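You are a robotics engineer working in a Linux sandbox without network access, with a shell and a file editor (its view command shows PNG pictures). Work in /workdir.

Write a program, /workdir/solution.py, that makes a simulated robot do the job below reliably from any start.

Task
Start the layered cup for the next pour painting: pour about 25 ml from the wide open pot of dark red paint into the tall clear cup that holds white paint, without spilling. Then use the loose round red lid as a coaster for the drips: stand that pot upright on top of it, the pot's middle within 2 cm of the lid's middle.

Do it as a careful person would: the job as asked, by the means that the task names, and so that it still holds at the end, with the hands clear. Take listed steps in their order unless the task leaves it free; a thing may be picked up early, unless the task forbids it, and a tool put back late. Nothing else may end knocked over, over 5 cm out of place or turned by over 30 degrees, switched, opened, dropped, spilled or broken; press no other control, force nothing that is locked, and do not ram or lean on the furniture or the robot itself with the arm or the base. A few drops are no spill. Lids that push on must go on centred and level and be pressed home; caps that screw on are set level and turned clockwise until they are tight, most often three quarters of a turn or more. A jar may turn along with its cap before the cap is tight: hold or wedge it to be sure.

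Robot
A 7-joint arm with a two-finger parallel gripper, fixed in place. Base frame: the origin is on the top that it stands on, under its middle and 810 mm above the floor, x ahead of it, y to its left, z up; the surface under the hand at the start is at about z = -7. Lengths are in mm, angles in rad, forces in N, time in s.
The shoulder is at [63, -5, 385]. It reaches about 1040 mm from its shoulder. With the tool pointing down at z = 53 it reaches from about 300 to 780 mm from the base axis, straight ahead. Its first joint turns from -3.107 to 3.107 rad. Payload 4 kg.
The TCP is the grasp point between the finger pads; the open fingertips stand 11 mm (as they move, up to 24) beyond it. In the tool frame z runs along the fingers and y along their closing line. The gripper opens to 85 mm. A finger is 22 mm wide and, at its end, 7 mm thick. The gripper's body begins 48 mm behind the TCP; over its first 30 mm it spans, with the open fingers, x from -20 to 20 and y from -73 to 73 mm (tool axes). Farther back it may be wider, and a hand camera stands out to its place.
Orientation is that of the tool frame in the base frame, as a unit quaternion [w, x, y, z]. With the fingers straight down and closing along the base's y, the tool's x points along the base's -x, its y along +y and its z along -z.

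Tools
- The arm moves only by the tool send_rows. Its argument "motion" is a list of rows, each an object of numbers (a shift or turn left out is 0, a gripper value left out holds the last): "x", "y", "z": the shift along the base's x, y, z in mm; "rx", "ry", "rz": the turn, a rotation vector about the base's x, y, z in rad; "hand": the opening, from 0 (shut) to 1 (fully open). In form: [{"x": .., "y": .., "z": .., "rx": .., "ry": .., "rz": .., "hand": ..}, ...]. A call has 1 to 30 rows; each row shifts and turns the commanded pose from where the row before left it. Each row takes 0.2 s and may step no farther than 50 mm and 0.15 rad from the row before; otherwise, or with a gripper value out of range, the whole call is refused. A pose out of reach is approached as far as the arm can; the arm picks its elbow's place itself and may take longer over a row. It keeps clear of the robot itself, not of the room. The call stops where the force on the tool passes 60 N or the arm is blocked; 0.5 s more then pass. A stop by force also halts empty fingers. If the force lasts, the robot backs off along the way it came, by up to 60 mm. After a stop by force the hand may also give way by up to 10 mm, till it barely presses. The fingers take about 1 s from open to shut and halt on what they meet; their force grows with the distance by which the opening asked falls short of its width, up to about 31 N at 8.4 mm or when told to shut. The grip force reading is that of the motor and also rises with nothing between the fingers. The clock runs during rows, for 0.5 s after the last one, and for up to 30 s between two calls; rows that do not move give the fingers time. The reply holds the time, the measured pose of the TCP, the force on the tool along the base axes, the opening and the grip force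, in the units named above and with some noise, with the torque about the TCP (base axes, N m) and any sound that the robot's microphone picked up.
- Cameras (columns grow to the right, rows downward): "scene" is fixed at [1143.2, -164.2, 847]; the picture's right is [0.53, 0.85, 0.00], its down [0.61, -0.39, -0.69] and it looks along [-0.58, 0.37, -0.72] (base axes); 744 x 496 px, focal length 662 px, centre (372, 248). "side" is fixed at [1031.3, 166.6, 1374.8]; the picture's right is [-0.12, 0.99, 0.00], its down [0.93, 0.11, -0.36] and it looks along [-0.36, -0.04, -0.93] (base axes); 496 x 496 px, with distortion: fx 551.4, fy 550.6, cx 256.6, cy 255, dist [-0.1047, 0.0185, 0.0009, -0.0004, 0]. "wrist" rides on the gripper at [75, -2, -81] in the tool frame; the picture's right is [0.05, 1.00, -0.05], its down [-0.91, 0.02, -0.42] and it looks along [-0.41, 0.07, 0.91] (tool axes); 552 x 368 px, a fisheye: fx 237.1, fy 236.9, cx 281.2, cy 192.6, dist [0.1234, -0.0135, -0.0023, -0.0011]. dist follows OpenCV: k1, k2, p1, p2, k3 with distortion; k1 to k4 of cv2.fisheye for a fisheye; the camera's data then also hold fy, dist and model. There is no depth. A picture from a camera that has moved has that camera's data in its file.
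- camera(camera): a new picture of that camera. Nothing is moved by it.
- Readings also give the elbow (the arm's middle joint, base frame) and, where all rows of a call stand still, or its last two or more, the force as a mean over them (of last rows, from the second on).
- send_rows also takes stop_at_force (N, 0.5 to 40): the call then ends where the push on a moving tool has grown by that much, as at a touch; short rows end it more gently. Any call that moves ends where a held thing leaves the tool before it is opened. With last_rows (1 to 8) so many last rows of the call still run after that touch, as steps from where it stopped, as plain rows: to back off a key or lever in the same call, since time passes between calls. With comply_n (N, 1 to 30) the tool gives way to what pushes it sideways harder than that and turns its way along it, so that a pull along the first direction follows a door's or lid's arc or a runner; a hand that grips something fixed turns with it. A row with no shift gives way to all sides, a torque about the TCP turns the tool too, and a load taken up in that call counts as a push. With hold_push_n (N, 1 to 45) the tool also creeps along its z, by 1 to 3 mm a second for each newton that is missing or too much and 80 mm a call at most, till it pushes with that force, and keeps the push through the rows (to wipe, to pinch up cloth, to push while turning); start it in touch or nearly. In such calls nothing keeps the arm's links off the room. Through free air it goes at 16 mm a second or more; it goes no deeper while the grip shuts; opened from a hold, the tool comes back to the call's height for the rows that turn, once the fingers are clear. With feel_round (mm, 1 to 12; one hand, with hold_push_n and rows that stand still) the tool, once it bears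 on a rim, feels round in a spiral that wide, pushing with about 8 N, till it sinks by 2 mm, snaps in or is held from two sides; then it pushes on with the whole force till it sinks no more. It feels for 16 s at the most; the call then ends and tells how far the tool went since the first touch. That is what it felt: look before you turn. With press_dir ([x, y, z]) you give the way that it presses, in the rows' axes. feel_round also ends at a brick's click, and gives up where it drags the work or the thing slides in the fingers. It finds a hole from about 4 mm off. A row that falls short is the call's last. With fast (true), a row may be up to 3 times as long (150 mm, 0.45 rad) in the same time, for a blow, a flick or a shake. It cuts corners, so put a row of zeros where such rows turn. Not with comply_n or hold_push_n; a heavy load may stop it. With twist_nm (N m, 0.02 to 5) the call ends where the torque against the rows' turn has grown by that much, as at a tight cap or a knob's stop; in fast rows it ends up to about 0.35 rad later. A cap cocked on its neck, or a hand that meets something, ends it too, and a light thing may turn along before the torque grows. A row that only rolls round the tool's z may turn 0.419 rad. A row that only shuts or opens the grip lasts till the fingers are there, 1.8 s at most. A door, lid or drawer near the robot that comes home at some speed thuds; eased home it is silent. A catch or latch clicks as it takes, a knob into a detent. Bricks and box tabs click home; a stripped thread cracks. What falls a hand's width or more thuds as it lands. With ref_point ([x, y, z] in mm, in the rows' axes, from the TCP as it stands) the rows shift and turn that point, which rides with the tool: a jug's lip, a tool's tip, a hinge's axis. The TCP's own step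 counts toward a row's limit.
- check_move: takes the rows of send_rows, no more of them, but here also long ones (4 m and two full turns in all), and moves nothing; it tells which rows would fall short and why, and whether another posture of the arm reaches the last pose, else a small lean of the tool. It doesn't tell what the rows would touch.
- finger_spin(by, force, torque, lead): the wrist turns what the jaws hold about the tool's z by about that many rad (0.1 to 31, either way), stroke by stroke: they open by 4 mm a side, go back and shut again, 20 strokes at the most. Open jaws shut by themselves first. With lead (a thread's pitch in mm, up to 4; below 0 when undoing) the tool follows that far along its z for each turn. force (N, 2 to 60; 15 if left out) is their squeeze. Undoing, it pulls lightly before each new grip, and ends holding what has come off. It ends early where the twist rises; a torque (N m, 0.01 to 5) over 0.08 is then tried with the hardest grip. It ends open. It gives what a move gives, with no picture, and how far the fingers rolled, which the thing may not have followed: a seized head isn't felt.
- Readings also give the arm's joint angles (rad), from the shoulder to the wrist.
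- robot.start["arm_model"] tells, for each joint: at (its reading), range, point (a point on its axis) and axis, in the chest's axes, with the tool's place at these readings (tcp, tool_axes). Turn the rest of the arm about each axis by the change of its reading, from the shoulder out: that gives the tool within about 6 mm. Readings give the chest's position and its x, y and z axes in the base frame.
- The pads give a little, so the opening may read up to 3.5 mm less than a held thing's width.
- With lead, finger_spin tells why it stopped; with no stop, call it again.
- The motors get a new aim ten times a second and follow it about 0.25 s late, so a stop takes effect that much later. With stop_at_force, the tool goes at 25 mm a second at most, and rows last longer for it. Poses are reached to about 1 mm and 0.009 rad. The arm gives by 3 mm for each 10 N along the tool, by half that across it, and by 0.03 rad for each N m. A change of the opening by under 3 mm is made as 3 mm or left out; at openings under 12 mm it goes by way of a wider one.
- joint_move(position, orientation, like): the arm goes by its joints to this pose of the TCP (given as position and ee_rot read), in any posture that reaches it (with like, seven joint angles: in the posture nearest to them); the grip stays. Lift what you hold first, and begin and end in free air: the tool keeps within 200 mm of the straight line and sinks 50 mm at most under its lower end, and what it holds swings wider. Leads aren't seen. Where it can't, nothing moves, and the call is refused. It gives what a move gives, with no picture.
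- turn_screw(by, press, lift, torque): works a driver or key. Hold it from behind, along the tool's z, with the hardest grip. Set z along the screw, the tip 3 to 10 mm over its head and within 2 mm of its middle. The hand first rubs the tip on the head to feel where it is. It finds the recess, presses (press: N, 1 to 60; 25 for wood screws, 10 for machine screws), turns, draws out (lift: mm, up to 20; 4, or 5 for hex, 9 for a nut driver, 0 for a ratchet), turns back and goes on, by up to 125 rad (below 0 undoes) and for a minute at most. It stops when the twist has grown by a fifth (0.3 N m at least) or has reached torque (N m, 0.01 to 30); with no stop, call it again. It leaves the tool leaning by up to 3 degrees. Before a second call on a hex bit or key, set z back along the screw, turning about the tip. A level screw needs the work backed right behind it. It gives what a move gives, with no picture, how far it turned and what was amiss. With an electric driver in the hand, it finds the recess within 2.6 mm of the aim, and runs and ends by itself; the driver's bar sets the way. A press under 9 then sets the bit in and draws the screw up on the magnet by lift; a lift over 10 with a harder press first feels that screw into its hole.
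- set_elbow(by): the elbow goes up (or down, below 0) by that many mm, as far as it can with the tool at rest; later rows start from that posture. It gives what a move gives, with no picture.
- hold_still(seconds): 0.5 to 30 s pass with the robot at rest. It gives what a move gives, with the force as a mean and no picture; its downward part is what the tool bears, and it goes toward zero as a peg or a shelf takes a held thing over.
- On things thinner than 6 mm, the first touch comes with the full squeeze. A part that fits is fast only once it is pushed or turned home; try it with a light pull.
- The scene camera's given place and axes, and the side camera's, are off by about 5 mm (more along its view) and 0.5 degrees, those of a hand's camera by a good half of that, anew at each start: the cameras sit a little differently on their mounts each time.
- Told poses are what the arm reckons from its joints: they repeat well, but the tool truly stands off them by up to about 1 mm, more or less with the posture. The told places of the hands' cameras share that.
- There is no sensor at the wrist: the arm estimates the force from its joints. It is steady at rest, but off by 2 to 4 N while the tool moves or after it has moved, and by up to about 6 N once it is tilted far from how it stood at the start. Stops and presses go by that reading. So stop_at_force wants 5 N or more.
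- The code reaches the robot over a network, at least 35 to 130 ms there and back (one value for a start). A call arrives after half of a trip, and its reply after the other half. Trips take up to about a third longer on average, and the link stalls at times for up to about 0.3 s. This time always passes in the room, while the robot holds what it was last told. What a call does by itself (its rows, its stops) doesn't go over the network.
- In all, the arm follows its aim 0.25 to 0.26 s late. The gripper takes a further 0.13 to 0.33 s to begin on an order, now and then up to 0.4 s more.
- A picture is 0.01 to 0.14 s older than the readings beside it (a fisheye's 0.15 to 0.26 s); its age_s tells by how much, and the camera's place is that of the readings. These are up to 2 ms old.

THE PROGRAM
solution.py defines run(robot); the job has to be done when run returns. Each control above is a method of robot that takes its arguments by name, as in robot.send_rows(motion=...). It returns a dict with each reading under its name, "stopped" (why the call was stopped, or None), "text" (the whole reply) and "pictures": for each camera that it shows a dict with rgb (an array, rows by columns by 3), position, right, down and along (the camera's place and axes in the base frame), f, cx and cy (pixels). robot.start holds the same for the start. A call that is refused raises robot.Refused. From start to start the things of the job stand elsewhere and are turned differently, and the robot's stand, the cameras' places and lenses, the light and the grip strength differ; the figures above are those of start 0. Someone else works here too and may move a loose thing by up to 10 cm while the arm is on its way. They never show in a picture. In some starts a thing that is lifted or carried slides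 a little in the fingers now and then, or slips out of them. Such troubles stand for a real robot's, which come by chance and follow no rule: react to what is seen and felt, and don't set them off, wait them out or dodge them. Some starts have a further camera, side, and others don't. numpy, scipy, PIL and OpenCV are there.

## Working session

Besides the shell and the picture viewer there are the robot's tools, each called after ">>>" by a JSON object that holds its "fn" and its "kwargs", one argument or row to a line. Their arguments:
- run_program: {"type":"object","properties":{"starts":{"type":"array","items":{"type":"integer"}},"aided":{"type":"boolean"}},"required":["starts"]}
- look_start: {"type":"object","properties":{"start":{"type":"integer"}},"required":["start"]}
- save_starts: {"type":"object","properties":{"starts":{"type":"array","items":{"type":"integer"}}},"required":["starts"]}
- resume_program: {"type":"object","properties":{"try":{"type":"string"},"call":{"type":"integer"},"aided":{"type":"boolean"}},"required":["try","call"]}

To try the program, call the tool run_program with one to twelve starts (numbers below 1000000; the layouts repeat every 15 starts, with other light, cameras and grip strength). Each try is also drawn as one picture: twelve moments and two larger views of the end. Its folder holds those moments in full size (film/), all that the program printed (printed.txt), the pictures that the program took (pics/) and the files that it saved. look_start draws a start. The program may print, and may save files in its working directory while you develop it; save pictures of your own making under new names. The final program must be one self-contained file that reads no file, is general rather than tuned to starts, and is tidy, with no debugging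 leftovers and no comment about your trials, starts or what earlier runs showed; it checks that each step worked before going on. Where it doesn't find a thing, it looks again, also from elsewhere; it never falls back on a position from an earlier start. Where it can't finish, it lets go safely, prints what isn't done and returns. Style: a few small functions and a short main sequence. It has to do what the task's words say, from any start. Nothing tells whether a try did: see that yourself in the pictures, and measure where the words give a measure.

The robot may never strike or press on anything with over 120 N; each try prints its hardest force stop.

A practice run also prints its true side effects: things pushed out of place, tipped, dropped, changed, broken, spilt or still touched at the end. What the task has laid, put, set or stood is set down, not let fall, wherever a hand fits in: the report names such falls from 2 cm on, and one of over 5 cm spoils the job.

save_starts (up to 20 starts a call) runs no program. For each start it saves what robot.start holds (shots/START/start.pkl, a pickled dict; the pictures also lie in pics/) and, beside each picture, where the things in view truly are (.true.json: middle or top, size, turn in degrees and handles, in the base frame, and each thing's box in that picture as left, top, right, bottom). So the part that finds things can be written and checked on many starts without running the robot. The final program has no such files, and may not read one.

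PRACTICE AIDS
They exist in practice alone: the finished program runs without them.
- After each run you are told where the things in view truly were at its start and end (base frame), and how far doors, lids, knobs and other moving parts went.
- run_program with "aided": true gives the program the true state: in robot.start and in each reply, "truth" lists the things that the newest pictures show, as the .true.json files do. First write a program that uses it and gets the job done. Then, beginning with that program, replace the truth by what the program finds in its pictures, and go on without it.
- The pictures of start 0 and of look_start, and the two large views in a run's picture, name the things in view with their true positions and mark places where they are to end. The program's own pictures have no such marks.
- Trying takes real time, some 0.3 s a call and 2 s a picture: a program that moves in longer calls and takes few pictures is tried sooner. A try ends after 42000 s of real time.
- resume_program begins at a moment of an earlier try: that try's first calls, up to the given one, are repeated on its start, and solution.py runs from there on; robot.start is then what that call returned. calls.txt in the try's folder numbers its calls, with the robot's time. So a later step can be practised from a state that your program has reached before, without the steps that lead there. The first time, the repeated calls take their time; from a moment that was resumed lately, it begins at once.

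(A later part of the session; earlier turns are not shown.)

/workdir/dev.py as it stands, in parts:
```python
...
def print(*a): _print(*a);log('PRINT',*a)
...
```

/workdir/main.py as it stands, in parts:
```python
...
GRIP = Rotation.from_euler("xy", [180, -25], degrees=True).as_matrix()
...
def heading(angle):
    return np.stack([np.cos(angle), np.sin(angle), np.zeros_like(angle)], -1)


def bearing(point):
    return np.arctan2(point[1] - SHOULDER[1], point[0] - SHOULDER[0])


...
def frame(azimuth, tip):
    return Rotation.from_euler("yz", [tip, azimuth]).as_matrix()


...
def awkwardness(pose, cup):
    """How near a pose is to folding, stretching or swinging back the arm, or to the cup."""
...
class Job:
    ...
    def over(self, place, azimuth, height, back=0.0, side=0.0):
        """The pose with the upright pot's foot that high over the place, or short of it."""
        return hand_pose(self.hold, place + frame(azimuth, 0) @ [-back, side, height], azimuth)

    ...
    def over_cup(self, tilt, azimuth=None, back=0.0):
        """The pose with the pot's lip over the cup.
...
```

```bash
cd /workdir && cat -n main.py | sed -n 1,320p
```

```text
     1	"""Pour about 25 ml of red paint into the cup of white paint, then stand the pot on its lid.
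     2	
     3	Things are found by matching their round outlines in the pictures. The hand camera also tells
     4	how the pot sits in the fingers and how much paint is in it. Units: mm, rad, ml, s.
     5	"""
     6	import cv2
     7	import numpy as np
     8	from scipy import ndimage
     9	from scipy.spatial.transform import Rotation
    10	
    11	UP = np.array([0.0, 0.0, 1.0])
    12	
    13	# The things, as rings of (radius, height above the foot). Of the clear cup, its paint is matched.
    14	PROFILES = {"pot": np.array([[25.8, 0.5], [32.7, 37.0], [32.0, 41.7]]),
    15	            "lid": np.array([[35.0, 0.0], [35.0, 10.5]]),
    16	            "cup": np.array([[31.0, 1.5], [36.5, 56.0]])}
    17	POT_COLLAR, POT_HEIGHT, POT_MOUTH = 38.0, 42.0, 31.0
    18	CUP_HEIGHT, CUP_MOUTH, LID_HEIGHT = 100.0, 42.0, 10.5
    19	TABLE = -6.0                      # rough height of the table, where a search begins
    20	
    21	AMOUNT, WALL_FILM = 25.0, 1.5     # what is to be poured, and what stays on the pot's walls
    22	# The tilt of the pot, and the depth of paint that is left once the flow has died down.
    23	TILTS, DEPTHS_LEFT = np.radians([66, 48, 30]), [8.0, 17.6, 28.0]
    24	TILT_PER_ML = 0.007               # for topping up with care
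    25	
    26	SHOULDER, HAND_LENGTH = np.array([60.0, 0.0, 385.0]), 310.0
    27	GRIP_HEIGHT, TRAVEL_HEIGHT = 27.0, 205.0
    28	# The tool's axes with the pot upright: the fingers lean, so that the hand camera looks into it.
    29	GRIP = Rotation.from_euler("xy", [180, -25], degrees=True).as_matrix()
    30	HAND = np.array([[x, y, z] for xs, ys, zs in [((-12, 12), (-52, 52), (15, -15)),
    31	                                              ((-20, 20), (-73, -36, 0, 36, 73), (-35, -60, -80)),
    32	                                              ((-65, -40), (-25, 0, 25), (-68, -95, -120)),
    33	                                              ((55, 80, 105), (-22, 0, 22), (-65, -100))]
    34	                 for x in xs for y in ys for z in zs]) @ GRIP.T
    35	# A hold is the pot's pose in the hand: the middle of its collar from the TCP, its roll and pitch.
    36	FRESH_HOLD = np.array([1.0, 0.0, POT_COLLAR - GRIP_HEIGHT, 0.0, 0.0])
    37	HOLD_LIMITS = np.array([11.0, 9.0, 13.0, 0.07, 0.06])   # beyond these, the pot is taken anew
    38	LEAN_TRUST = 0.5                  # the outline hardly changes with a small lean: go half by it
    39	
    40	
    41	class Setback(Exception):
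    42	    """A step did not work out and has to be begun again."""
    43	
    44	
    45	def check(condition, complaint):
    46	    if not condition:
    47	        raise Setback(complaint)
    48	
    49	
    50	# ---------------------------------------------------------------- geometry
    51	
    52	def heading(angle):
    53	    return np.stack([np.cos(angle), np.sin(angle), np.zeros_like(angle)], -1)
    54	
    55	
    56	def bearing(point):
    57	    return np.arctan2(point[1] - SHOULDER[1], point[0] - SHOULDER[0])
    58	
    59	
    60	def apart(a, b):
    61	    """Level distance."""
    62	    return np.linalg.norm(a[..., :2] - b[..., :2], axis=-1)
    63	
    64	
    65	def frame(azimuth, tip):
    66	    return Rotation.from_euler("yz", [tip, azimuth]).as_matrix()
    67	
    68	
    69	def put(points, feet, axes):
    70	    """Curves of a body, placed once for each foot and set of axes."""
    71	    return feet[:, None, None] + points @ axes.transpose(0, 2, 1)[:, None]
    72	
    73	
    74	def pot_poses(holds, tcp, hand):
    75	    """Feet and axes of the pot for these holds, with the hand's frame at tcp."""
    76	    axes = hand @ Rotation.from_euler("xy", holds[:, 3:]).as_matrix()
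    77	    return tcp + holds[:, :3] @ hand.T - POT_COLLAR * axes[:, :, 2], axes
    78	
    79	
    80	def hand_pose(hold, place, azimuth, tilt=0.0, point=(0, 0, 0)):
    81	    """The pose (x, y, z, azimuth, tip) that brings a point of the tilted pot to a place."""
    82	    feet, axes = pot_poses(hold[None], 0, frame(azimuth, tilt - hold[4]))
    83	    return np.r_[place - feet[0] - axes[0] @ point, azimuth, tilt - hold[4]]
    84	
    85	
    86	def awkwardness(pose, cup):
    87	    """How near a pose is to folding, stretching or swinging back the arm, or to the cup."""
    88	    hand = frame(*pose[3:])
    89	    wrist = pose[:3] - HAND_LENGTH * hand @ GRIP[:, 2]
    90	    span, gap = np.linalg.norm(wrist - SHOULDER), np.inf
    91	    if cup is not None:
    92	        points = pose[:3] + HAND @ hand.T
    93	        gap = np.maximum(apart(points, cup) - CUP_MOUTH, points[:, 2] - cup[2] - CUP_HEIGHT).min()
    94	    if gap < 4 or not 280 < span < 732:
    95	        return np.inf
    96	    return max(0, 30 - gap) / 6 + max(0, 380 - span) / 50 + 2 * max(0, bearing(wrist) - 0.45)
    97	
    98	
    99	def inner_radius(height):
   100	    return np.minimum(24.9 + 0.17 * height, 30.7)
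   101	
   102	
   103	def volume(depth):
   104	    return np.pi * (inner_radius(np.linspace(0, depth, 50)) ** 2).mean() * depth / 1000
   105	
   106	
   107	def depth_of(paint):
   108	    depths = np.arange(1.0, POT_HEIGHT)
   109	    return np.interp(paint, [volume(depth) for depth in depths], depths)
   110	
   111	
   112	# ---------------------------------------------------------------- vision
   113	
   114	def sample(image, pixels):
   115	    """The image's values at pixels that are given as column + 1j * row."""
   116	    grid = pixels.astype(np.complex64).view(np.float32).reshape(len(pixels), -1, 2)
   117	    return cv2.remap(image, grid, None, cv2.INTER_LINEAR).reshape(*pixels.shape, -1)
   118	
   119	
   120	class View:
   121	    """One picture, which scores poses of the things by how well they fit its edges."""
   122	
   123	    def __init__(self, picture):
   124	        self.camera, self.edge_maps = picture, {}
   125	        self.eye = np.array(picture["position"], float)
   126	        self.axes = np.array([picture[key] for key in ("right", "down", "along")], float).T
   127	        white = 1.25 * np.percentile(picture["rgb"][::4, ::4], 70, axis=(0, 1)) + 1
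   128	        self.rgb = (picture["rgb"] / white).astype(np.float32)
   129	
   130	    def project(self, points):
   131	        camera, terms = self.camera, self.camera.get("dist")
   132	        x, y, z = ((points - self.eye).reshape(-1, 3) @ self.axes).T.astype(np.float32)
   133	        off_axis = np.hypot(x, y) + 1e-6
   134	        radius = np.arctan2(off_axis, z)
   135	        if camera.get("model") != "fisheye":
   136	            radius = np.tan(np.minimum(radius, 0.9))
   137	            terms = [] if terms is None else [terms[0], terms[1], terms[4]]
   138	        scale = radius * np.polyval(np.float32([*terms[::-1], 1]), radius ** 2) / off_axis
   139	        column = camera["cx"] - 0.5 + camera["f"] * scale * x
   140	        row = camera["cy"] - 0.5 + camera.get("fy", camera["f"]) * scale * y
   141	        return (column + 1j * row).reshape(points.shape[:-1])
   142	
   143	    def edges(self, name, blur):
   144	        """Vectors out of what is bright (the cup) or red, about 1 long on the crest of an edge."""
   145	        if (name, blur) not in self.edge_maps:
   146	            shade = self.rgb[..., 0] - (0 if name == "cup" else self.rgb[..., 1])
   147	            slope = np.dstack(np.gradient(cv2.GaussianBlur(shade, (0, 0), blur))[::-1])
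   148	            steep = np.linalg.norm(slope, axis=-1)
   149	            crest = ndimage.maximum_filter(steep, 2 * round(2 * blur) + 1)
   150	            self.edge_maps[name, blur] = -slope / ((steep + crest) / 2 + 0.012 / blur)[..., None]
   151	        return self.edge_maps[name, blur]
   152	
   153	    def outline(self, name, feet, axes=np.eye(3)[None], blur=1.0, count=48):
   154	        """For each pose, the share of the thing's outline that lies on an edge."""
   155	        radii, heights = PROFILES[name].T[:, :, None]
   156	        ways = heading(np.arange(count) * 2 * np.pi / count)
   157	        eye = (np.linalg.inv(axes) @ (self.eye - feet)[..., None])[..., 0]
   158	        inward = ((eye @ ways.T)[:, None] - radii) / (eye[:, None, 2:] - heights)
   159	        pixels = self.project(put(radii[..., None] * ways + heights[..., None] * UP, feet, axes))
   160	        normals = 1j * (np.roll(pixels, -1, -1) - np.roll(pixels, 1, -1))
   161	        edges = sample(self.edges(name, blur), pixels)
   162	        fit = (edges[..., 0] * normals.real + edges[..., 1] * normals.imag) / (abs(normals) + 1e-6)
   163	        outermost = np.take_along_axis(fit, inward.argmin(1)[:, None], 1)
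   164	        return np.maximum(outermost, 0).mean((1, 2))
   165	
   166	    def red_share(self, middle, radius):
   167	        """The share of a level ring that looks red."""
   168	        spots = middle + radius * heading(np.arange(24) * np.pi / 12)
   169	        red, green, _ = sample(self.rgb, self.project(spots[None]))[0].T
   170	        return np.mean(red > 1.32 * green)
   171	
   172	    def paint_depth(self, feet, axes, expected):
   173	        """Where the smooth paint meets the far wall of the pot, as a depth at the pot's axis."""
   174	        depths, ways = np.arange(8, 36, 0.1), heading(np.radians(np.arange(76, 285, 4)))
   175	        rise = ways @ axes[0, 2] / axes[0, 2, 2]
   176	        line = depths[:, None]
   177	        for _ in range(3):
   178	            line = depths[:, None] - inner_radius(line) * rise
   179	        heights = line[:, None] + np.array([[0.5], [-0.5], [-5.5], [-6.5]])
   180	        points = inner_radius(heights)[..., None] * ways + heights[..., None] * UP
   181	        image = np.log(cv2.GaussianBlur(self.rgb, (0, 0), 0.6) + 0.12)
   182	        colours = sample(image, self.project(put(points, feet, axes)))
   183	        steps = ((colours[:, ::2] - colours[:, 1::2]) ** 2).sum(-1)
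   184	        on_line, below = (steps / (steps + 0.15 ** 2)).mean(-1).T
   185	        doubt = 0 if expected is None else 0.003 * (depths - expected) ** 2
   186	        return depths[np.argmax(on_line - 0.5 * below - doubt)]
   187	
   188	
   189	def search(score, start, spread):
   190	    """The parameters that score best, by sampling ever closer on ever sharper edges."""
   191	    random, mean, cov = np.random.default_rng(0), np.array(start, float), np.diag(np.square(spread))
   192	    for blur in [3] * 3 + [2] * 3 + [1] * 8:
   193	        tries = random.multivariate_normal(mean, cov, 320)
   194	        merit = score(tries, blur) - 0.002 * (((tries - start) / spread) ** 2).sum(1)
   195	        best = tries[np.argsort(merit)[-40:]]
   196	        mean, cov = best.mean(0), 0.2 * cov + 0.8 * (best - mean).T @ (best - mean) / len(best)
   197	    return mean, score(mean[None], 1)[0]
   198	
   199	
   200	def likely_places(views, name, middle=SHOULDER, within=1000):
   201	    """Places on the table where the thing may stand, the likeliest first."""
   202	    steps = np.arange(-within, within, 4.0)
   203	    grid = np.dstack(np.meshgrid(middle[0] + steps, middle[1] + steps, [TABLE]))
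   204	    usable = (abs(apart(grid, SHOULDER) - 580) < 420) & (grid[..., 0] > -150)
   205	    total, sharp, looks = np.zeros((3, *usable.shape))
   206	    for view in views:
   207	        seen = usable & (sample(np.ones_like(view.rgb), view.project(grid + 20 * UP))[..., 0] > 0)
   208	        scores = np.zeros(usable.shape)
   209	        for first in range(0, seen.sum(), 8000):
   210	            cells = tuple(np.argwhere(seen)[first:first + 8000].T)
   211	            scores[cells] = view.outline(name, grid[cells], blur=1.2, count=24)
   212	        total += ndimage.maximum_filter(scores, 11) * seen
   213	        sharp, looks = sharp + scores, looks + seen
   214	    merit = (total + 0.2 * sharp + 0.25) / (1.2 * looks + 0.5) * (looks > 0)
   215	    peaks = (merit == ndimage.maximum_filter(merit, 19)) & (merit > 0.4)
   216	    return list(grid[peaks][np.argsort(-merit[peaks])])
   217	
   218	
   219	def identify(views, name, guess):
   220	    """The thing's foot, if two close views show it near the guess in its true size, else None."""
   221	    def score(tries, blur):
   222	        axes = tries[:, 3, None, None] * np.eye(3)
   223	        return np.mean([view.outline(name, tries[:, :3], axes, blur) for view in views], 0)
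   224	
   225	    for place in likely_places(views, name, guess, 130)[:3]:
   226	        found, fit = search(score, [*place, 1], [5, 5, 10, 0.04])
   227	        foot, size = found[:3], found[3]
   228	        top = foot + PROFILES[name][-1, 1] * UP
   229	        red = any(view.red_share(top, 22) > 0.5 for view in views)
   230	        if fit > 0.6 and abs(size - 1) < 0.045 and abs(foot[2] - TABLE) < 22:
   231	            if red or name == "cup":
   232	                return foot
   233	    return None
   234	
   235	
   236	def fit_hold(view, tcp, hand, hold, turning=False):
   237	    """How the pot sits in the hand, starting from a hold, and how well that fits the picture."""
   238	    def score(tries, blur):
   239	        return view.outline("pot", *pot_poses(tries, tcp, hand), blur)
   240	
   241	    spread = [3, 1.5, 3, 0.03, 0.07] if turning else [2, 1.5, 2, 1e-5, 1e-5]
   242	    seen, fit = search(score, hold, spread)
   243	    if turning and fit < 0.62:
   244	        rough, _ = search(score, hold - [0, 0, 10, 0, 0], [6, 2, 12, 0.02, 0.04])
   245	        sunk, sunk_fit = search(score, rough, spread)
   246	        if sunk_fit > fit + 0.1:
   247	            seen, fit = sunk, sunk_fit
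   248	    return (seen if fit > 0.4 else hold), fit
   249	
   250	
   251	# ---------------------------------------------------------------- motion
   252	
   253	class Arm:
   254	    """Moves the hand through poses of (x, y, z, azimuth, tip)."""
   255	
   256	    def __init__(self, robot):
   257	        self.robot, self.state = robot, robot.start
   258	        if self.state["joint angles"][1] < 0:
   259	            self.face_forward()
   260	        self.aim = np.r_[self.position, bearing(self.position) + self.state["joint angles"][6], 0]
   261	        self.aim_here()
   262	
   263	    @property
   264	    def position(self):
   265	        return np.array(self.state["position"], float)
   266	
   267	    @property
   268	    def hand(self):
   269	        return Rotation.from_quat(np.roll(self.state["ee_rot"], -1)).as_matrix() @ GRIP.T
   270	
   271	    def face_forward(self):
   272	        """Leave a posture in which the arm reaches back over its shoulder."""
   273	        azimuth = bearing(self.position)
   274	        down = Rotation.from_euler("xz", [np.pi, azimuth]).as_quat()
   275	        try:
   276	            self.state = self.robot.joint_move(position=self.position.tolist(),
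   277	                                               orientation=np.roll(down, 1).tolist(),
   278	                                               like=[azimuth, 0.4, 0, 1.5, 0, 1.3, 0])
   279	        except self.robot.Refused:
   280	            pass
   281	
   282	    def aim_here(self):
   283	        forward, left, up = self.hand.T
   284	        azimuth = np.unwrap([self.aim[3], np.arctan2(-left[0], left[1])])[1]
   285	        self.aim = np.r_[self.position, azimuth, np.arctan2(-forward[2], up[2])]
   286	        self.aim_hand = self.hand
   287	
   288	    def rows(self, poses, step, turn):
   289	        """Rows through the poses that start and end gently."""
   290	        way = np.array([self.aim, *poses])
   291	        legs = np.diff(way, axis=0)
   292	        lengths = np.maximum(np.linalg.norm(legs[:, :3], axis=1) / step,
   293	                             np.linalg.norm(legs[:, 3:], axis=1) / turn)
   294	        knots = np.r_[0, np.cumsum(lengths + 1e-6)]
   295	        ramp = np.arange(1, np.ceil(knots[-1]) + 3)
   296	        speeds = np.minimum(np.minimum(ramp, ramp[::-1]), 3)
   297	        rows, place, hand = [], self.aim[:3], self.aim_hand
   298	        for along in np.cumsum(speeds) / speeds.sum() * knots[-1]:
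   299	            pose = np.array([np.interp(along, knots, column) for column in way.T])
   300	            spin = Rotation.from_matrix(frame(*pose[3:]) @ hand.T).as_rotvec()
   301	            change = np.r_[pose[:3] - place, spin].tolist()
   302	            rows.append(dict(zip(("x", "y", "z", "rx", "ry", "rz"), change)))
   303	            place, hand = pose[:3], frame(*pose[3:])
   304	        return rows
   305	
   306	    def reaches(self, *poses):
   307	        rows = self.rows(poses, 80, 0.3)[:30]
   308	        return "would fall short" not in self.robot.check_move(motion=rows)
   309	
   310	    def try_move(self, *poses, step=24.0, turn=0.11, **options):
   311	        """Go through the poses; False if the hand was stopped or fell short."""
   312	        rows = self.rows(poses, step, turn)
   313	        for first in range(0, len(rows), 30):
   314	            part = rows[first:first + 30]
   315	            goal = self.position + [sum(row[axis] for row in part) for axis in "xyz"]
   316	            self.state = self.robot.send_rows(motion=part, **options)
   317	            if self.state["stopped"] or np.linalg.norm(self.position - goal) > 8:
   318	                self.aim_here()
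   319	                return False
   320	        self.aim, self.aim_hand = poses[-1], frame(*poses[-1][3:])
```

```bash
cd /workdir && cat -n main.py | sed -n 320,700p; cat dev.py; cat dev2.py; cat ed.py; cat sumlog.sh
```

```text
   320	        self.aim, self.aim_hand = poses[-1], frame(*poses[-1][3:])
   321	        return True
   322	
   323	    def move(self, *poses, **options):
   324	        arrived = self.try_move(*poses, **options)
   325	        check(arrived, self.state["stopped"] or "the arm fell short")
   326	
   327	    def grip(self, width):
   328	        self.state = self.robot.send_rows(motion=[{"hand": width / 85}, {}])
   329	
   330	    def grips_pot(self):
   331	        return 57 < self.state["opening"] < 68
   332	
   333	    def wait(self, seconds):
   334	        self.state = self.robot.hold_still(seconds=seconds)
   335	
   336	    def look(self, camera="wrist"):
   337	        return View(self.robot.camera(camera=camera)["pictures"][camera])
   338	
   339	    def look_from(self, pose, **options):
   340	        self.move(pose, **options)
   341	        self.wait(0.5)
   342	        return self.look()
   343	
   344	
   345	# ---------------------------------------------------------------- the job
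   346	
   347	class Job:
   348	    def __init__(self, robot):
   349	        self.arm, self.cameras = Arm(robot), list(robot.start["pictures"])
   350	        self.start_bearing = bearing(self.arm.position)
   351	        views = [View(robot.start["pictures"][name]) for name in self.cameras if name != "wrist"]
   352	        self.leads = {name: likely_places(views, name)[:3] for name in PROFILES}
   353	        self.places = {}             # where each thing was last seen standing
   354	        self.hold, self.holding, self.held_well = FRESH_HOLD, False, False
   355	        self.leans = []              # readings of the pot's roll and pitch since it last slid
   356	        self.depths = []             # readings of the paint's depth since the pot was last tipped
   357	        self.goal_depth = None       # the depth that is to be left; set when the pour begins
   358	        self.extra_tilt, self.flowed_out = 0.0, False
   359	
   360	    def plan(self, place, poses_for):
   361	        """The handiest azimuth at which the arm can go through poses_for(azimuth), or None."""
   362	        options = []
   363	        for swing in np.radians(np.arange(-150, 151, 15)):
   364	            azimuth = bearing(place) + swing
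   365	            worst = max(awkwardness(pose, self.places.get("cup")) for pose in poses_for(azimuth))
   366	            options.append((worst + abs(swing) + 0.2 * abs(azimuth - self.arm.aim[3]), azimuth))
   367	        for cost, azimuth in sorted(options):
   368	            if np.isfinite(cost) and self.arm.reaches(*poses_for(azimuth)):
   369	                return azimuth
   370	        return None
   371	
   372	    def over(self, place, azimuth, height, back=0.0, side=0.0):
   373	        """The pose with the upright pot's foot that high over the place, or short of it."""
   374	        return hand_pose(self.hold, place + frame(azimuth, 0) @ [-back, side, height], azimuth)
   375	
   376	    def rise(self):
   377	        x, y, z, azimuth, tip = self.arm.aim
   378	        self.arm.move(np.array([x, y, max(z, TRAVEL_HEIGHT), azimuth, tip]))
   379	
   380	    # Finding things
   381	
   382	    def guesses(self, name):
   383	        """Where it was thought to be, then what new pictures show, also with the arm elsewhere."""
   384	        yield from self.leads[name]
   385	        for turn in (None, 0.0, -0.5, 0.5):
   386	            if turn is not None:
   387	                azimuth = self.start_bearing + turn
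   388	                pose = self.over(540 * heading(azimuth), azimuth, TRAVEL_HEIGHT + 100)
   389	                if self.arm.reaches(pose):
   390	                    yield from likely_places([self.arm.look_from(pose)], name)[:2]
   391	            views = [self.arm.look(camera) for camera in self.cameras if camera != "wrist"]
   392	            yield from likely_places(views, name)[:2]
   393	
   394	    def inspect(self, name, guess):
   395	        """Look at a place from two sides; the thing's foot if it stands near there, else None."""
   396	        def lookouts(azimuth):
   397	            return [self.over(guess, azimuth, TRAVEL_HEIGHT, 110, side) for side in (-45, 45)]
   398	
   399	        azimuth = self.plan(guess, lookouts)
   400	        if azimuth is None:
   401	            return None
   402	        views = [self.arm.look_from(pose) for pose in lookouts(azimuth)]
   403	        self.watch_pot(views[-1])
   404	        if name == "pot":
   405	            self.mind_cup(identify(views, "cup", guess))
   406	        return identify(views, name, guess)
   407	
   408	    def mind_cup(self, place):
   409	        """Note the cup if it has turned up beside the pot, where the hand has to spare it."""
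   410	        if place is not None and apart(place, self.places.get("cup", SHOULDER)) > 15:
   411	            self.places["cup"], self.leads["cup"] = place, [place]
   412	
   413	    def find(self, name):
   414	        """Visit the likely places until the hand camera has the thing in the middle of its view."""
   415	        for guess in self.guesses(name):
   416	            place = self.inspect(name, guess)
   417	            if place is not None and apart(place, guess) > 45:
   418	                guess, place = place, self.inspect(name, place)
   419	            if place is not None and apart(place, guess) <= 45:
   420	                self.places[name], self.leads[name] = place, [place]
   421	                return place
   422	        raise Setback(f"the {name} was not found")
   423	
   424	    def place_of(self, name):
   425	        return self.places[name] if name in self.places else self.find(name)
   426	
   427	    def confirm(self, name, view):
   428	        """Make sure that the thing is still in its place, and refine that place, or forget it."""
   429	        place, fit = search(lambda feet, blur: view.outline(name, feet, blur=blur),
   430	                            self.places.pop(name), [4, 4, 3])
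   431	        check(fit > 0.55, f"the {name} is not where it was")
   432	        self.places[name] = place
   433	        return place
   434	
   435	    def watch_pot(self, view):
   436	        """Follow the held pot and its paint; True if the pot has just slid in the fingers."""
   437	        if not self.holding:
   438	            return False
   439	        check(self.arm.grips_pot(), "the pot slipped out")
   440	        tcp, hand, upright = self.arm.position, self.arm.hand, abs(self.arm.aim[4]) < 0.55
   441	        hold, fit = fit_hold(view, tcp, hand, self.hold)
   442	        slid = fit < 0.5 or np.linalg.norm(hold - self.hold) > 1.5
   443	        if slid or (self.leans and upright):
   444	            hold, _ = fit_hold(view, tcp, hand, self.hold, turning=True)
   445	            self.leans = [hold[3:]] + ([] if slid else self.leans)
   446	            lean = LEAN_TRUST * np.median(self.leans, axis=0)
   447	            hold, fit = fit_hold(view, tcp, hand, np.r_[hold[:3], lean])
   448	        self.hold, self.held_well = hold, fit > 0.4 and (abs(hold - FRESH_HOLD) < HOLD_LIMITS).all()
   449	        if upright:
   450	            self.depths.append(view.paint_depth(*pot_poses(hold[None], tcp, hand), self.goal_depth))
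   451	        return slid
   452	
   453	    # Taking the pot and letting it go
   454	
   455	    def pick_up(self):
   456	        arm, pot = self.arm, self.find("pot")
   457	        azimuth = self.plan(pot, lambda azimuth: [self.over(pot, azimuth, h) for h in (130, 0)])
   458	        check(azimuth is not None, "the pot is out of reach")
   459	        for height in (130, 50):
   460	            pot = self.confirm("pot", arm.look_from(self.over(pot, azimuth, height)))
   461	        arm.move(self.over(pot, azimuth, 38), self.over(pot, azimuth, 0), step=5, stop_at_force=12)
   462	        arm.grip(54)
   463	        check(arm.grips_pot(), "the fingers missed the pot")
   464	        view = arm.look()
   465	        pot = self.confirm("pot", view)
   466	        self.hold = np.r_[arm.hand.T @ (pot + POT_COLLAR * UP - arm.position), 0, 0]
   467	        self.holding, self.leans, self.depths = True, [], []
   468	        self.extra_tilt, self.flowed_out = 0.0, False
   469	        self.watch_pot(view)
   470	        for height in (35, TRAVEL_HEIGHT):
   471	            self.watch_pot(arm.look_from(self.over(pot, azimuth, height), step=16))
   472	            check(self.held_well, "the pot slid in the fingers")
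   473	
   474	    def set_down(self, place, azimuth):
   475	        """Lower the pot until it bears on the place, and let go."""
   476	        arm, bottom = self.arm, self.over(place, azimuth, -14)
   477	        arm.move(self.over(place, azimuth, 22), step=15)
   478	        for force in (6, 9):
   479	            if arm.grips_pot() and arm.position[2] - bottom[2] > 20:
   480	                arm.try_move(bottom, step=2.5, stop_at_force=force)
   481	        self.places["pot"], self.leads["pot"] = place, [place]
   482	        self.let_go()
   483	
   484	    def let_go(self):
   485	        self.arm.grip(85)
   486	        self.holding, self.hold = False, FRESH_HOLD
   487	        self.rise()
   488	
   489	    def put_back(self):
   490	        place, azimuth = self.places["pot"], self.arm.aim[3]
   491	        if apart(self.arm.position, place) > 30:
   492	            self.rise()
   493	            azimuth = self.plan(place, lambda azimuth: [self.over(place, azimuth, h) for h in (150, 0)])
   494	            check(azimuth is not None, "the pot's place is out of reach")
   495	            self.watch_pot(self.arm.look_from(self.over(place, azimuth, 150)))
   496	        self.set_down(place, azimuth)
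   497	
   498	    def recover(self, keep_pot=True):
   499	        """After a setback: get the hand up, empty or with the pot held well."""
   500	        self.arm.wait(0.5)
   501	        if not (self.holding and self.arm.grips_pot()):
   502	            self.let_go()
   503	        elif self.held_well and keep_pot:
   504	            self.rise()
   505	        else:
   506	            self.put_back()
   507	
   508	    # Pouring
   509	
   510	    def over_cup(self, tilt, azimuth=None, back=0.0):
   511	        """The pose with the pot's lip over the cup.
   512	
   513	        The pot tips away from the hand for a near cup and toward it for a far one. The farthest
   514	        cups are reached only with the pot tilted a little."""
   515	        cup, table = self.places["cup"], self.places["pot"][2]
   516	        azimuth = self.arm.aim[3] if azimuth is None else azimuth
   517	        way = 1 if apart(cup, SHOULDER) < 560 else -1
   518	        tilt = max(tilt, np.interp(apart(cup, SHOULDER) - back, [800, 940], [0, 0.42]))
   519	        lip = cup + (8 * way - back) * heading(azimuth)
   520	        lip[2] = table + CUP_HEIGHT + 28 + POT_HEIGHT * np.cos(tilt)
   521	        return hand_pose(self.hold, lip, azimuth, way * tilt, (way * POT_MOUTH, 0, POT_HEIGHT))
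   522	
   523	    def bring_to_cup(self):
   524	        def way(azimuth):
   525	            return [self.over_cup(tilt, azimuth, back) for tilt, back in ((0, 110), (0, 0), (1, 0))]
   526	
   527	        azimuth = self.plan(self.place_of("cup"), way)
   528	        check(azimuth is not None, "the cup is out of reach")
   529	        view = self.arm.look_from(way(azimuth)[0])
   530	        self.confirm("cup", view)
   531	        self.watch_pot(view)
   532	        self.watch_pot(self.arm.look_from(self.over_cup(0), step=18))
   533	
   534	    def tip(self, tilt):
   535	        """Tip the pot until the flow has died down, or until the pot slides. Then let it drain."""
   536	        try:
   537	            self.arm.move(*[self.over_cup(part * tilt) for part in (0.3, 0.65, 1)], turn=0.08)
   538	            end, slid = self.arm.state["time_s"] + 5, False
   539	            while self.arm.state["time_s"] < end and not slid:
   540	                self.arm.wait(0.5)
   541	                slid = self.watch_pot(self.arm.look())
   542	            self.flowed_out = not slid
   543	        finally:
   544	            self.arm.try_move(self.over_cup(0.65 * tilt), self.over_cup(0.3), turn=0.13)
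   545	        self.arm.wait(4)
   546	        self.watch_pot(self.arm.look())
   547	        self.depths = []
   548	        for _ in range(3):
   549	            self.watch_pot(self.arm.look_from(self.over_cup(0)))
   550	
   551	    def missing(self):
   552	        """How much paint has still to be poured."""
   553	        return volume(np.median(self.depths)) - volume(self.goal_depth)
   554	
   555	    def poured_enough(self):
   556	        """A pour that ran its course is topped up only if the paint left is clearly too much."""
   557	        if self.flowed_out:
   558	            return self.missing() < 6.5 or self.extra_tilt > 0.1
   559	        return self.goal_depth and self.held_well and self.missing() < 2
   560	
   561	    # The steps
   562	
   563	    def survey(self):
   564	        self.find("lid")
   565	        self.find("cup")
   566	
   567	    def pour(self):
   568	        if not self.holding:
   569	            self.pick_up()
   570	        self.bring_to_cup()
   571	        for _ in range(5):
   572	            if self.poured_enough():
   573	                break
   574	            check(self.held_well, "the pot slid in the fingers")
   575	            if not self.goal_depth:
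   576	                self.goal_depth = depth_of(volume(np.median(self.depths)) - AMOUNT - WALL_FILM)
   577	            if self.flowed_out:
   578	                self.extra_tilt += min(self.missing(), 10) * TILT_PER_ML
   579	            self.tip(np.interp(self.goal_depth, DEPTHS_LEFT, TILTS) + self.extra_tilt)
   580	        print(f"Poured about {AMOUNT - self.missing():.0f} of {AMOUNT:.0f} ml.")
   581	
   582	    def stand_on_lid(self):
   583	        def way(azimuth):
   584	            return [self.over(lid, azimuth, 120, 80), self.over(lid, azimuth, 0)]
   585	
   586	        if not self.holding:
   587	            self.pick_up()
   588	        self.rise()
   589	        lid = self.place_of("lid")
   590	        azimuth = self.plan(lid, way)
   591	        check(azimuth is not None, "the lid is out of reach")
   592	        view = self.arm.look_from(way(azimuth)[0])
   593	        top = self.confirm("lid", view) + LID_HEIGHT * UP
   594	        self.watch_pot(view)
   595	        self.set_down(top, azimuth)
   596	        view = self.arm.look_from(self.over(lid, azimuth, 150, 120))
   597	        offset = apart(self.confirm("pot", view), top)
   598	        check(view.red_share(top, 30.5) > 0.85, "the lid is not under the pot")
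   599	        check(offset < 14, "the pot stands off the lid's middle")
   600	        print(f"The pot stands on the lid, {offset:.0f} mm from its middle.")
   601	
   602	
   603	def attempt(job, step):
   604	    """Do a step, beginning it again after a setback. After the last one, let go safely."""
   605	    for tries_left in reversed(range(8)):
   606	        try:
   607	            step()
   608	            return True
   609	        except (Setback, job.arm.robot.Refused) as setback:
   610	            print(f"Setback: {setback}")
   611	        try:
   612	            job.recover(keep_pot=tries_left > 0)
   613	        except (Setback, job.arm.robot.Refused) as setback:
   614	            print(f"Could not get the hand clear: {setback}")
   615	    return False
   616	
   617	
   618	def run(robot):
   619	    job = Job(robot)
   620	    if not (attempt(job, job.survey) and attempt(job, job.pour)):
   621	        print("Not done: pouring 25 ml into the cup, and standing the pot on the lid.")
   622	    elif not attempt(job, job.stand_on_lid):
   623	        print("Not done: standing the pot on the lid.")

import pickle,traceback,sys
np.set_printoptions(suppress=True,linewidth=200,precision=2)
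_f=open('log.txt','w');LOG=[];_print=print
def log(*a): _print(*a,file=_f,flush=True)
def print(*a): _print(*a);log('PRINT',*a)
def _wrap(c,n,post):
    o=getattr(c,n)
    def w(self,*a,**k):
        r=o(self,*a,**k);post(self,r,*a,**k);return r
    setattr(c,n,w)
def _tag():
    f=sys._getframe();o=[]
    while f:
        if isinstance(f.f_locals.get('self'),Job) and f.f_code.co_name!='w': o.append(f.f_code.co_name+('_'+f.f_locals['name'] if f.f_code.co_name=='inspect' else ''))
        f=f.f_back
    return o[0] if o else ''
def _look(self,camera='wrist',tag=None):
    r=self.robot.camera(camera=camera)
    LOG.append(dict(tag=tag or _tag(),cam=camera,pic=r['pictures'][camera],pose=(self.position,self.hand@GRIP),truth=r.get('truth') or [],t=self.state['time_s']))
    return View(r['pictures'][camera])
Arm.look=_look
_wrap(Arm,'try_move',lambda s,r,*p,**k:log('  move',p[-1],'err',(s.position-p[-1][:3]).round(1),s.state['joint angles'],s.state['opening'],s.state['time_s'],s.state['stopped'] or '','' if r else 'FAILED'))
_wrap(Arm,'reaches',lambda s,r,*p:r or log('  cannot',p[-1]))
_wrap(Job,'plan',lambda s,r,p,f:log('plan',p,None if r is None else round(np.degrees(r-bearing(p)))))
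_wrap(Job,'find',lambda s,r,n:log('found',n,r))
_wrap(Job,'confirm',lambda s,r,n,*a:log('confirmed',n,r,round(_last[0],2)))
_last=[0];_search=search
def search(*a):
    r=_search(*a);_last[0]=r[1]
    if len(r[0])==4: log('  identify',r[0],round(r[1],2))
    return r
def _w(s,r,v):
    if s.holding:
        LOG[-1].update(hold=s.hold,slid=r,depth=s.depths[-1] if s.depths else None)
        log('watch',len(LOG)-1,LOG[-1]['tag'],LOG[-1]['t'],s.hold[:3],np.degrees(s.hold[3:]),'SLID' if r else '',s.held_well,np.round(s.depths[-1:],1))
_wrap(Job,'watch_pot',_w)
_tip=Job.tip
def tip(self,tilt):
    log('TIP',round(np.degrees(tilt),1),'goal',round(self.goal_depth,1),np.array(self.depths));_tip(self,tilt);log('TIPPED',self.flowed_out,np.array(self.depths),'missing',round(self.missing(),1))
Job.tip=tip
_run=run
def run(robot):
    try: _run(robot)
    except Exception: log(traceback.format_exc());raise
    finally:
        for c in robot.start['pictures']:
            if c=='scene':
                r=robot.camera(camera=c);LOG.append(dict(tag='end',cam=c,pic=r['pictures'][c],truth=r.get('truth') or []))
                LOG.append(dict(tag='start',cam=c,pic=robot.start['pictures'][c],truth=robot.start.get('truth') or []))
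        pickle.dump(LOG,open('log.pkl','wb'))

_rng=np.random.default_rng();_done=set()
def _shift(job,n,lo=15):
    if n in _done: return
    _done.add(n);d=_rng.uniform(lo,100)*heading(_rng.uniform(0,7));job.places[n]=job.places[n]+d;job.leads[n]=[job.places[n]];log('SLID-belief',n,d)
_wrap(Job,'survey',lambda s,r:_shift(s,'lid'))
_wrap(Job,'pick_up',lambda s,r:_shift(s,'cup'))
_find=Job.find
def find(s,name):
    r=_find(s,name)
    if name=='pot': _shift(s,'pot')
    return s.places[name]
Job.find=find
class Ed:
    def __init__(s,f='main.py'): s.f=f;s.s=open(f).read()
    def __call__(s,a,b,end=None):
        if end: i=s.s.index(a);a=s.s[i:s.s.index(end,i)]
        assert s.s.count(a)==1,a
        s.s=s.s.replace(a,b);open(s.f,'w').write(s.s)
rep=Ed()
for d in runs/$1; do echo "== $d"; grep -E 'SLID|TIP|cannot|Setback|Could|Trace|FAILED' $d/log.txt | grep -v 'as much as was asked' | cut -c1-200; done
```

```bash
cd /workdir; cat > t60.py <<'E'
import numpy as np, main as m
np.set_printoptions(suppress=True,precision=2,linewidth=200)
class A: aim=np.zeros(5)
j=m.Job.__new__(m.Job); j.arm=A(); j.hold=m.FRESH_HOLD
def span(p):
    h=m.frame(*p[3:]); return np.linalg.norm(p[:3]-m.HAND_LENGTH*h@m.GRIP[:,2]-m.SHOULDER)
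for r in (140,170,205,240,280,320):
    cup=m.SHOULDER*[1,1,0]+r*m.heading(np.array(1.1))+[0,0,-6]
    j.places={'cup':cup,'pot':np.array([400,0,-6.])}
    print('r',r)
    for sw in range(-180,181,30):
        az=m.bearing(cup)+np.radians(sw)
        ps=[j.over_cup(t,az,b) for t,b in ((0,110),(0,0),(1,0))]
        ls=[j.over(cup,az,m.TRAVEL_HEIGHT,110,s) for s in(-45,45)]
        print('  ',sw,np.array([span(p) for p in ps]).round(),np.array([span(p) for p in ls]).round(), np.array([m.awkwardness(p,cup) for p in ps]))
E
python3 t60.py
```

```text
r 140
   -180 [407. 298.  41.] [404. 404.] [1.3  2.93  inf]
   -150 [395. 289.  84.] [384. 400.] [1.99 3.68  inf]
   -120 [359. 260. 148.] [344. 374.] [3.12  inf  inf]
   -90 [303. 214. 205.] [287. 328.] [5.01  inf  inf]
   -60 [234. 155. 249.] [224. 269.] [inf inf inf]
   -30 [166.  90. 277.] [173. 207.] [inf inf inf]
   0 [133.  47. 287.] [165. 165.] [ inf  inf 3.17]
   30 [166.  90. 277.] [207. 173.] [inf inf inf]
   60 [234. 155. 249.] [269. 224.] [inf inf inf]
   90 [303. 214. 205.] [328. 287.] [1.54  inf  inf]
   120 [359. 260. 148.] [374. 344.] [0.42  inf  inf]
   150 [395. 289.  84.] [400. 384.] [0.61 2.58  inf]
   180 [407. 298.  41.] [404. 404.] [1.3  2.93  inf]
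r 170
   -180 [437. 328.  48.] [432. 432.] [1.3  2.34  inf]
   -150 [423. 317.  94.] [410. 428.] [1.94 3.06  inf]
   -120 [382. 285. 164.] [364. 398.] [2.6  4.19  inf]
   -90 [318. 234. 226.] [298. 346.] [4.54  inf  inf]
   -60 [237. 169. 275.] [224. 277.] [inf inf inf]
   -30 [152.  96. 306.] [160. 202.] [ inf  inf 2.31]
   0 [105.  47. 316.] [149. 149.] [ inf  inf 2.57]
   30 [152.  96. 306.] [202. 160.] [ inf  inf 3.26]
   60 [237. 169. 275.] [277. 224.] [inf inf inf]
   90 [318. 234. 226.] [346. 298.] [1.24  inf  inf]
   120 [382. 285. 164.] [398. 364.] [0.  2.2 inf]
   150 [423. 317.  94.] [428. 410.] [0.66 2.06  inf]
   180 [437. 328.  48.] [432. 432.] [1.3  2.34  inf]
r 205
   -180 [472. 363.  73.] [466. 466.] [1.3  1.64  inf]
   -150 [456. 351. 115.] [441. 461.] [1.89 2.33  inf]
   -120 [411. 316. 187.] [389. 428.] [2.49 3.47  inf]
   -90 [338. 261. 254.] [315. 369.] [3.96  inf  inf]
   -60 [245. 191. 306.] [228. 290.] [ inf  inf 1.93]
   -30 [142. 114. 340.] [149. 202.] [ inf  inf 1.68]
   0 [ 75.  67. 351.] [135. 135.] [ inf  inf 1.88]
   30 [142. 114. 340.] [202. 149.] [ inf  inf 2.54]
   60 [245. 191. 306.] [290. 228.] [ inf  inf 3.62]
   90 [338. 261. 254.] [369. 315.] [0.84  inf  inf]
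   120 [411. 316. 187.] [428. 389.] [0.11 1.69  inf]
   150 [456. 351. 115.] [461. 441.] [0.71 1.43  inf]
   180 [472. 363.  73.] [466. 466.] [1.3  1.64  inf]
r 240
   -180 [507. 398. 104.] [499. 499.] [1.3 1.3 inf]
   -150 [490. 385. 142.] [472. 494.] [1.85 1.71  inf]
   -120 [440. 348. 213.] [415. 458.] [2.4  2.75  inf]
   -90 [360. 289. 283.] [334. 393.] [3.36 4.26 2.17]
   -60 [257. 216. 338.] [237. 306.] [ inf  inf 1.38]
   -30 [140. 139. 374.] [147. 208.] [ inf  inf 1.04]
   0 [ 51.  96. 386.] [130. 130.] [inf inf 1.3]
   30 [140. 139. 374.] [208. 147.] [ inf  inf 1.82]
   60 [257. 216. 338.] [306. 237.] [inf inf 2.9]
   90 [360. 289. 283.] [393. 334.] [0.39 1.97 4.33]
   120 [440. 348. 213.] [458. 415.] [0.2  1.15  inf]
   150 [490. 385. 142.] [494. 472.] [0.75 0.89  inf]
   180 [507. 398. 104.] [499. 499.] [1.3 1.3 inf]
r 280
   -180 [547. 437. 142.] [538. 538.] [1.3 1.3 inf]
   -150 [528. 424. 176.] [509. 533.] [1.81 1.67  inf]
   -120 [474. 385. 246.] [447. 493.] [2.32 2.02  inf]
   -90 [388. 323. 317.] [359. 423.] [2.82 3.45 1.6 ]
   -60 [276. 247. 375.] [254. 329.] [ inf  inf 0.71]
   -30 [149. 171. 413.] [155. 222.] [ inf  inf 0.95]
   0 [ 47. 133. 426.] [135. 135.] [inf inf 1.3]
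   30 [149. 171. 413.] [222. 155.] [ inf  inf 1.65]
   60 [276. 247. 375.] [329. 254.] [ inf  inf 2.07]
   90 [388. 323. 317.] [423. 359.] [0.   1.43 3.5 ]
   120 [474. 385. 246.] [493. 447.] [0.28 0.58  inf]
   150 [528. 424. 176.] [533. 509.] [0.79 0.93  inf]
   180 [547. 437. 142.] [538. 538.] [1.3 1.3 inf]
r 320
   -180 [587. 477. 181.] [577. 577.] [1.3 1.3 inf]
   -150 [567. 463. 212.] [546. 571.] [1.77 1.64  inf]
   -120 [509. 422. 281.] [480. 529.] [2.24 1.95 2.36]
   -90 [418. 358. 353.] [386. 455.] [2.68 2.63 0.99]
   -60 [300. 281. 413.] [275. 354.] [4.68 4.3  0.68]
   -30 [167. 206. 452.] [171. 241.] [ inf  inf 0.98]
   0 [ 71. 171. 465.] [152. 152.] [inf inf 1.3]
   30 [167. 206. 452.] [241. 171.] [ inf  inf 1.62]
   60 [300. 281. 413.] [354. 275.] [1.61 2.27 1.92]
   90 [418. 358. 353.] [455. 386.] [0.   0.83 2.68]
   120 [509. 422. 281.] [529. 480.] [0.36 0.65 4.22]
   150 [567. 463. 212.] [571. 546.] [0.83 0.96  inf]
   180 [587. 477. 181.] [577. 577.] [1.3 1.3 inf]
```

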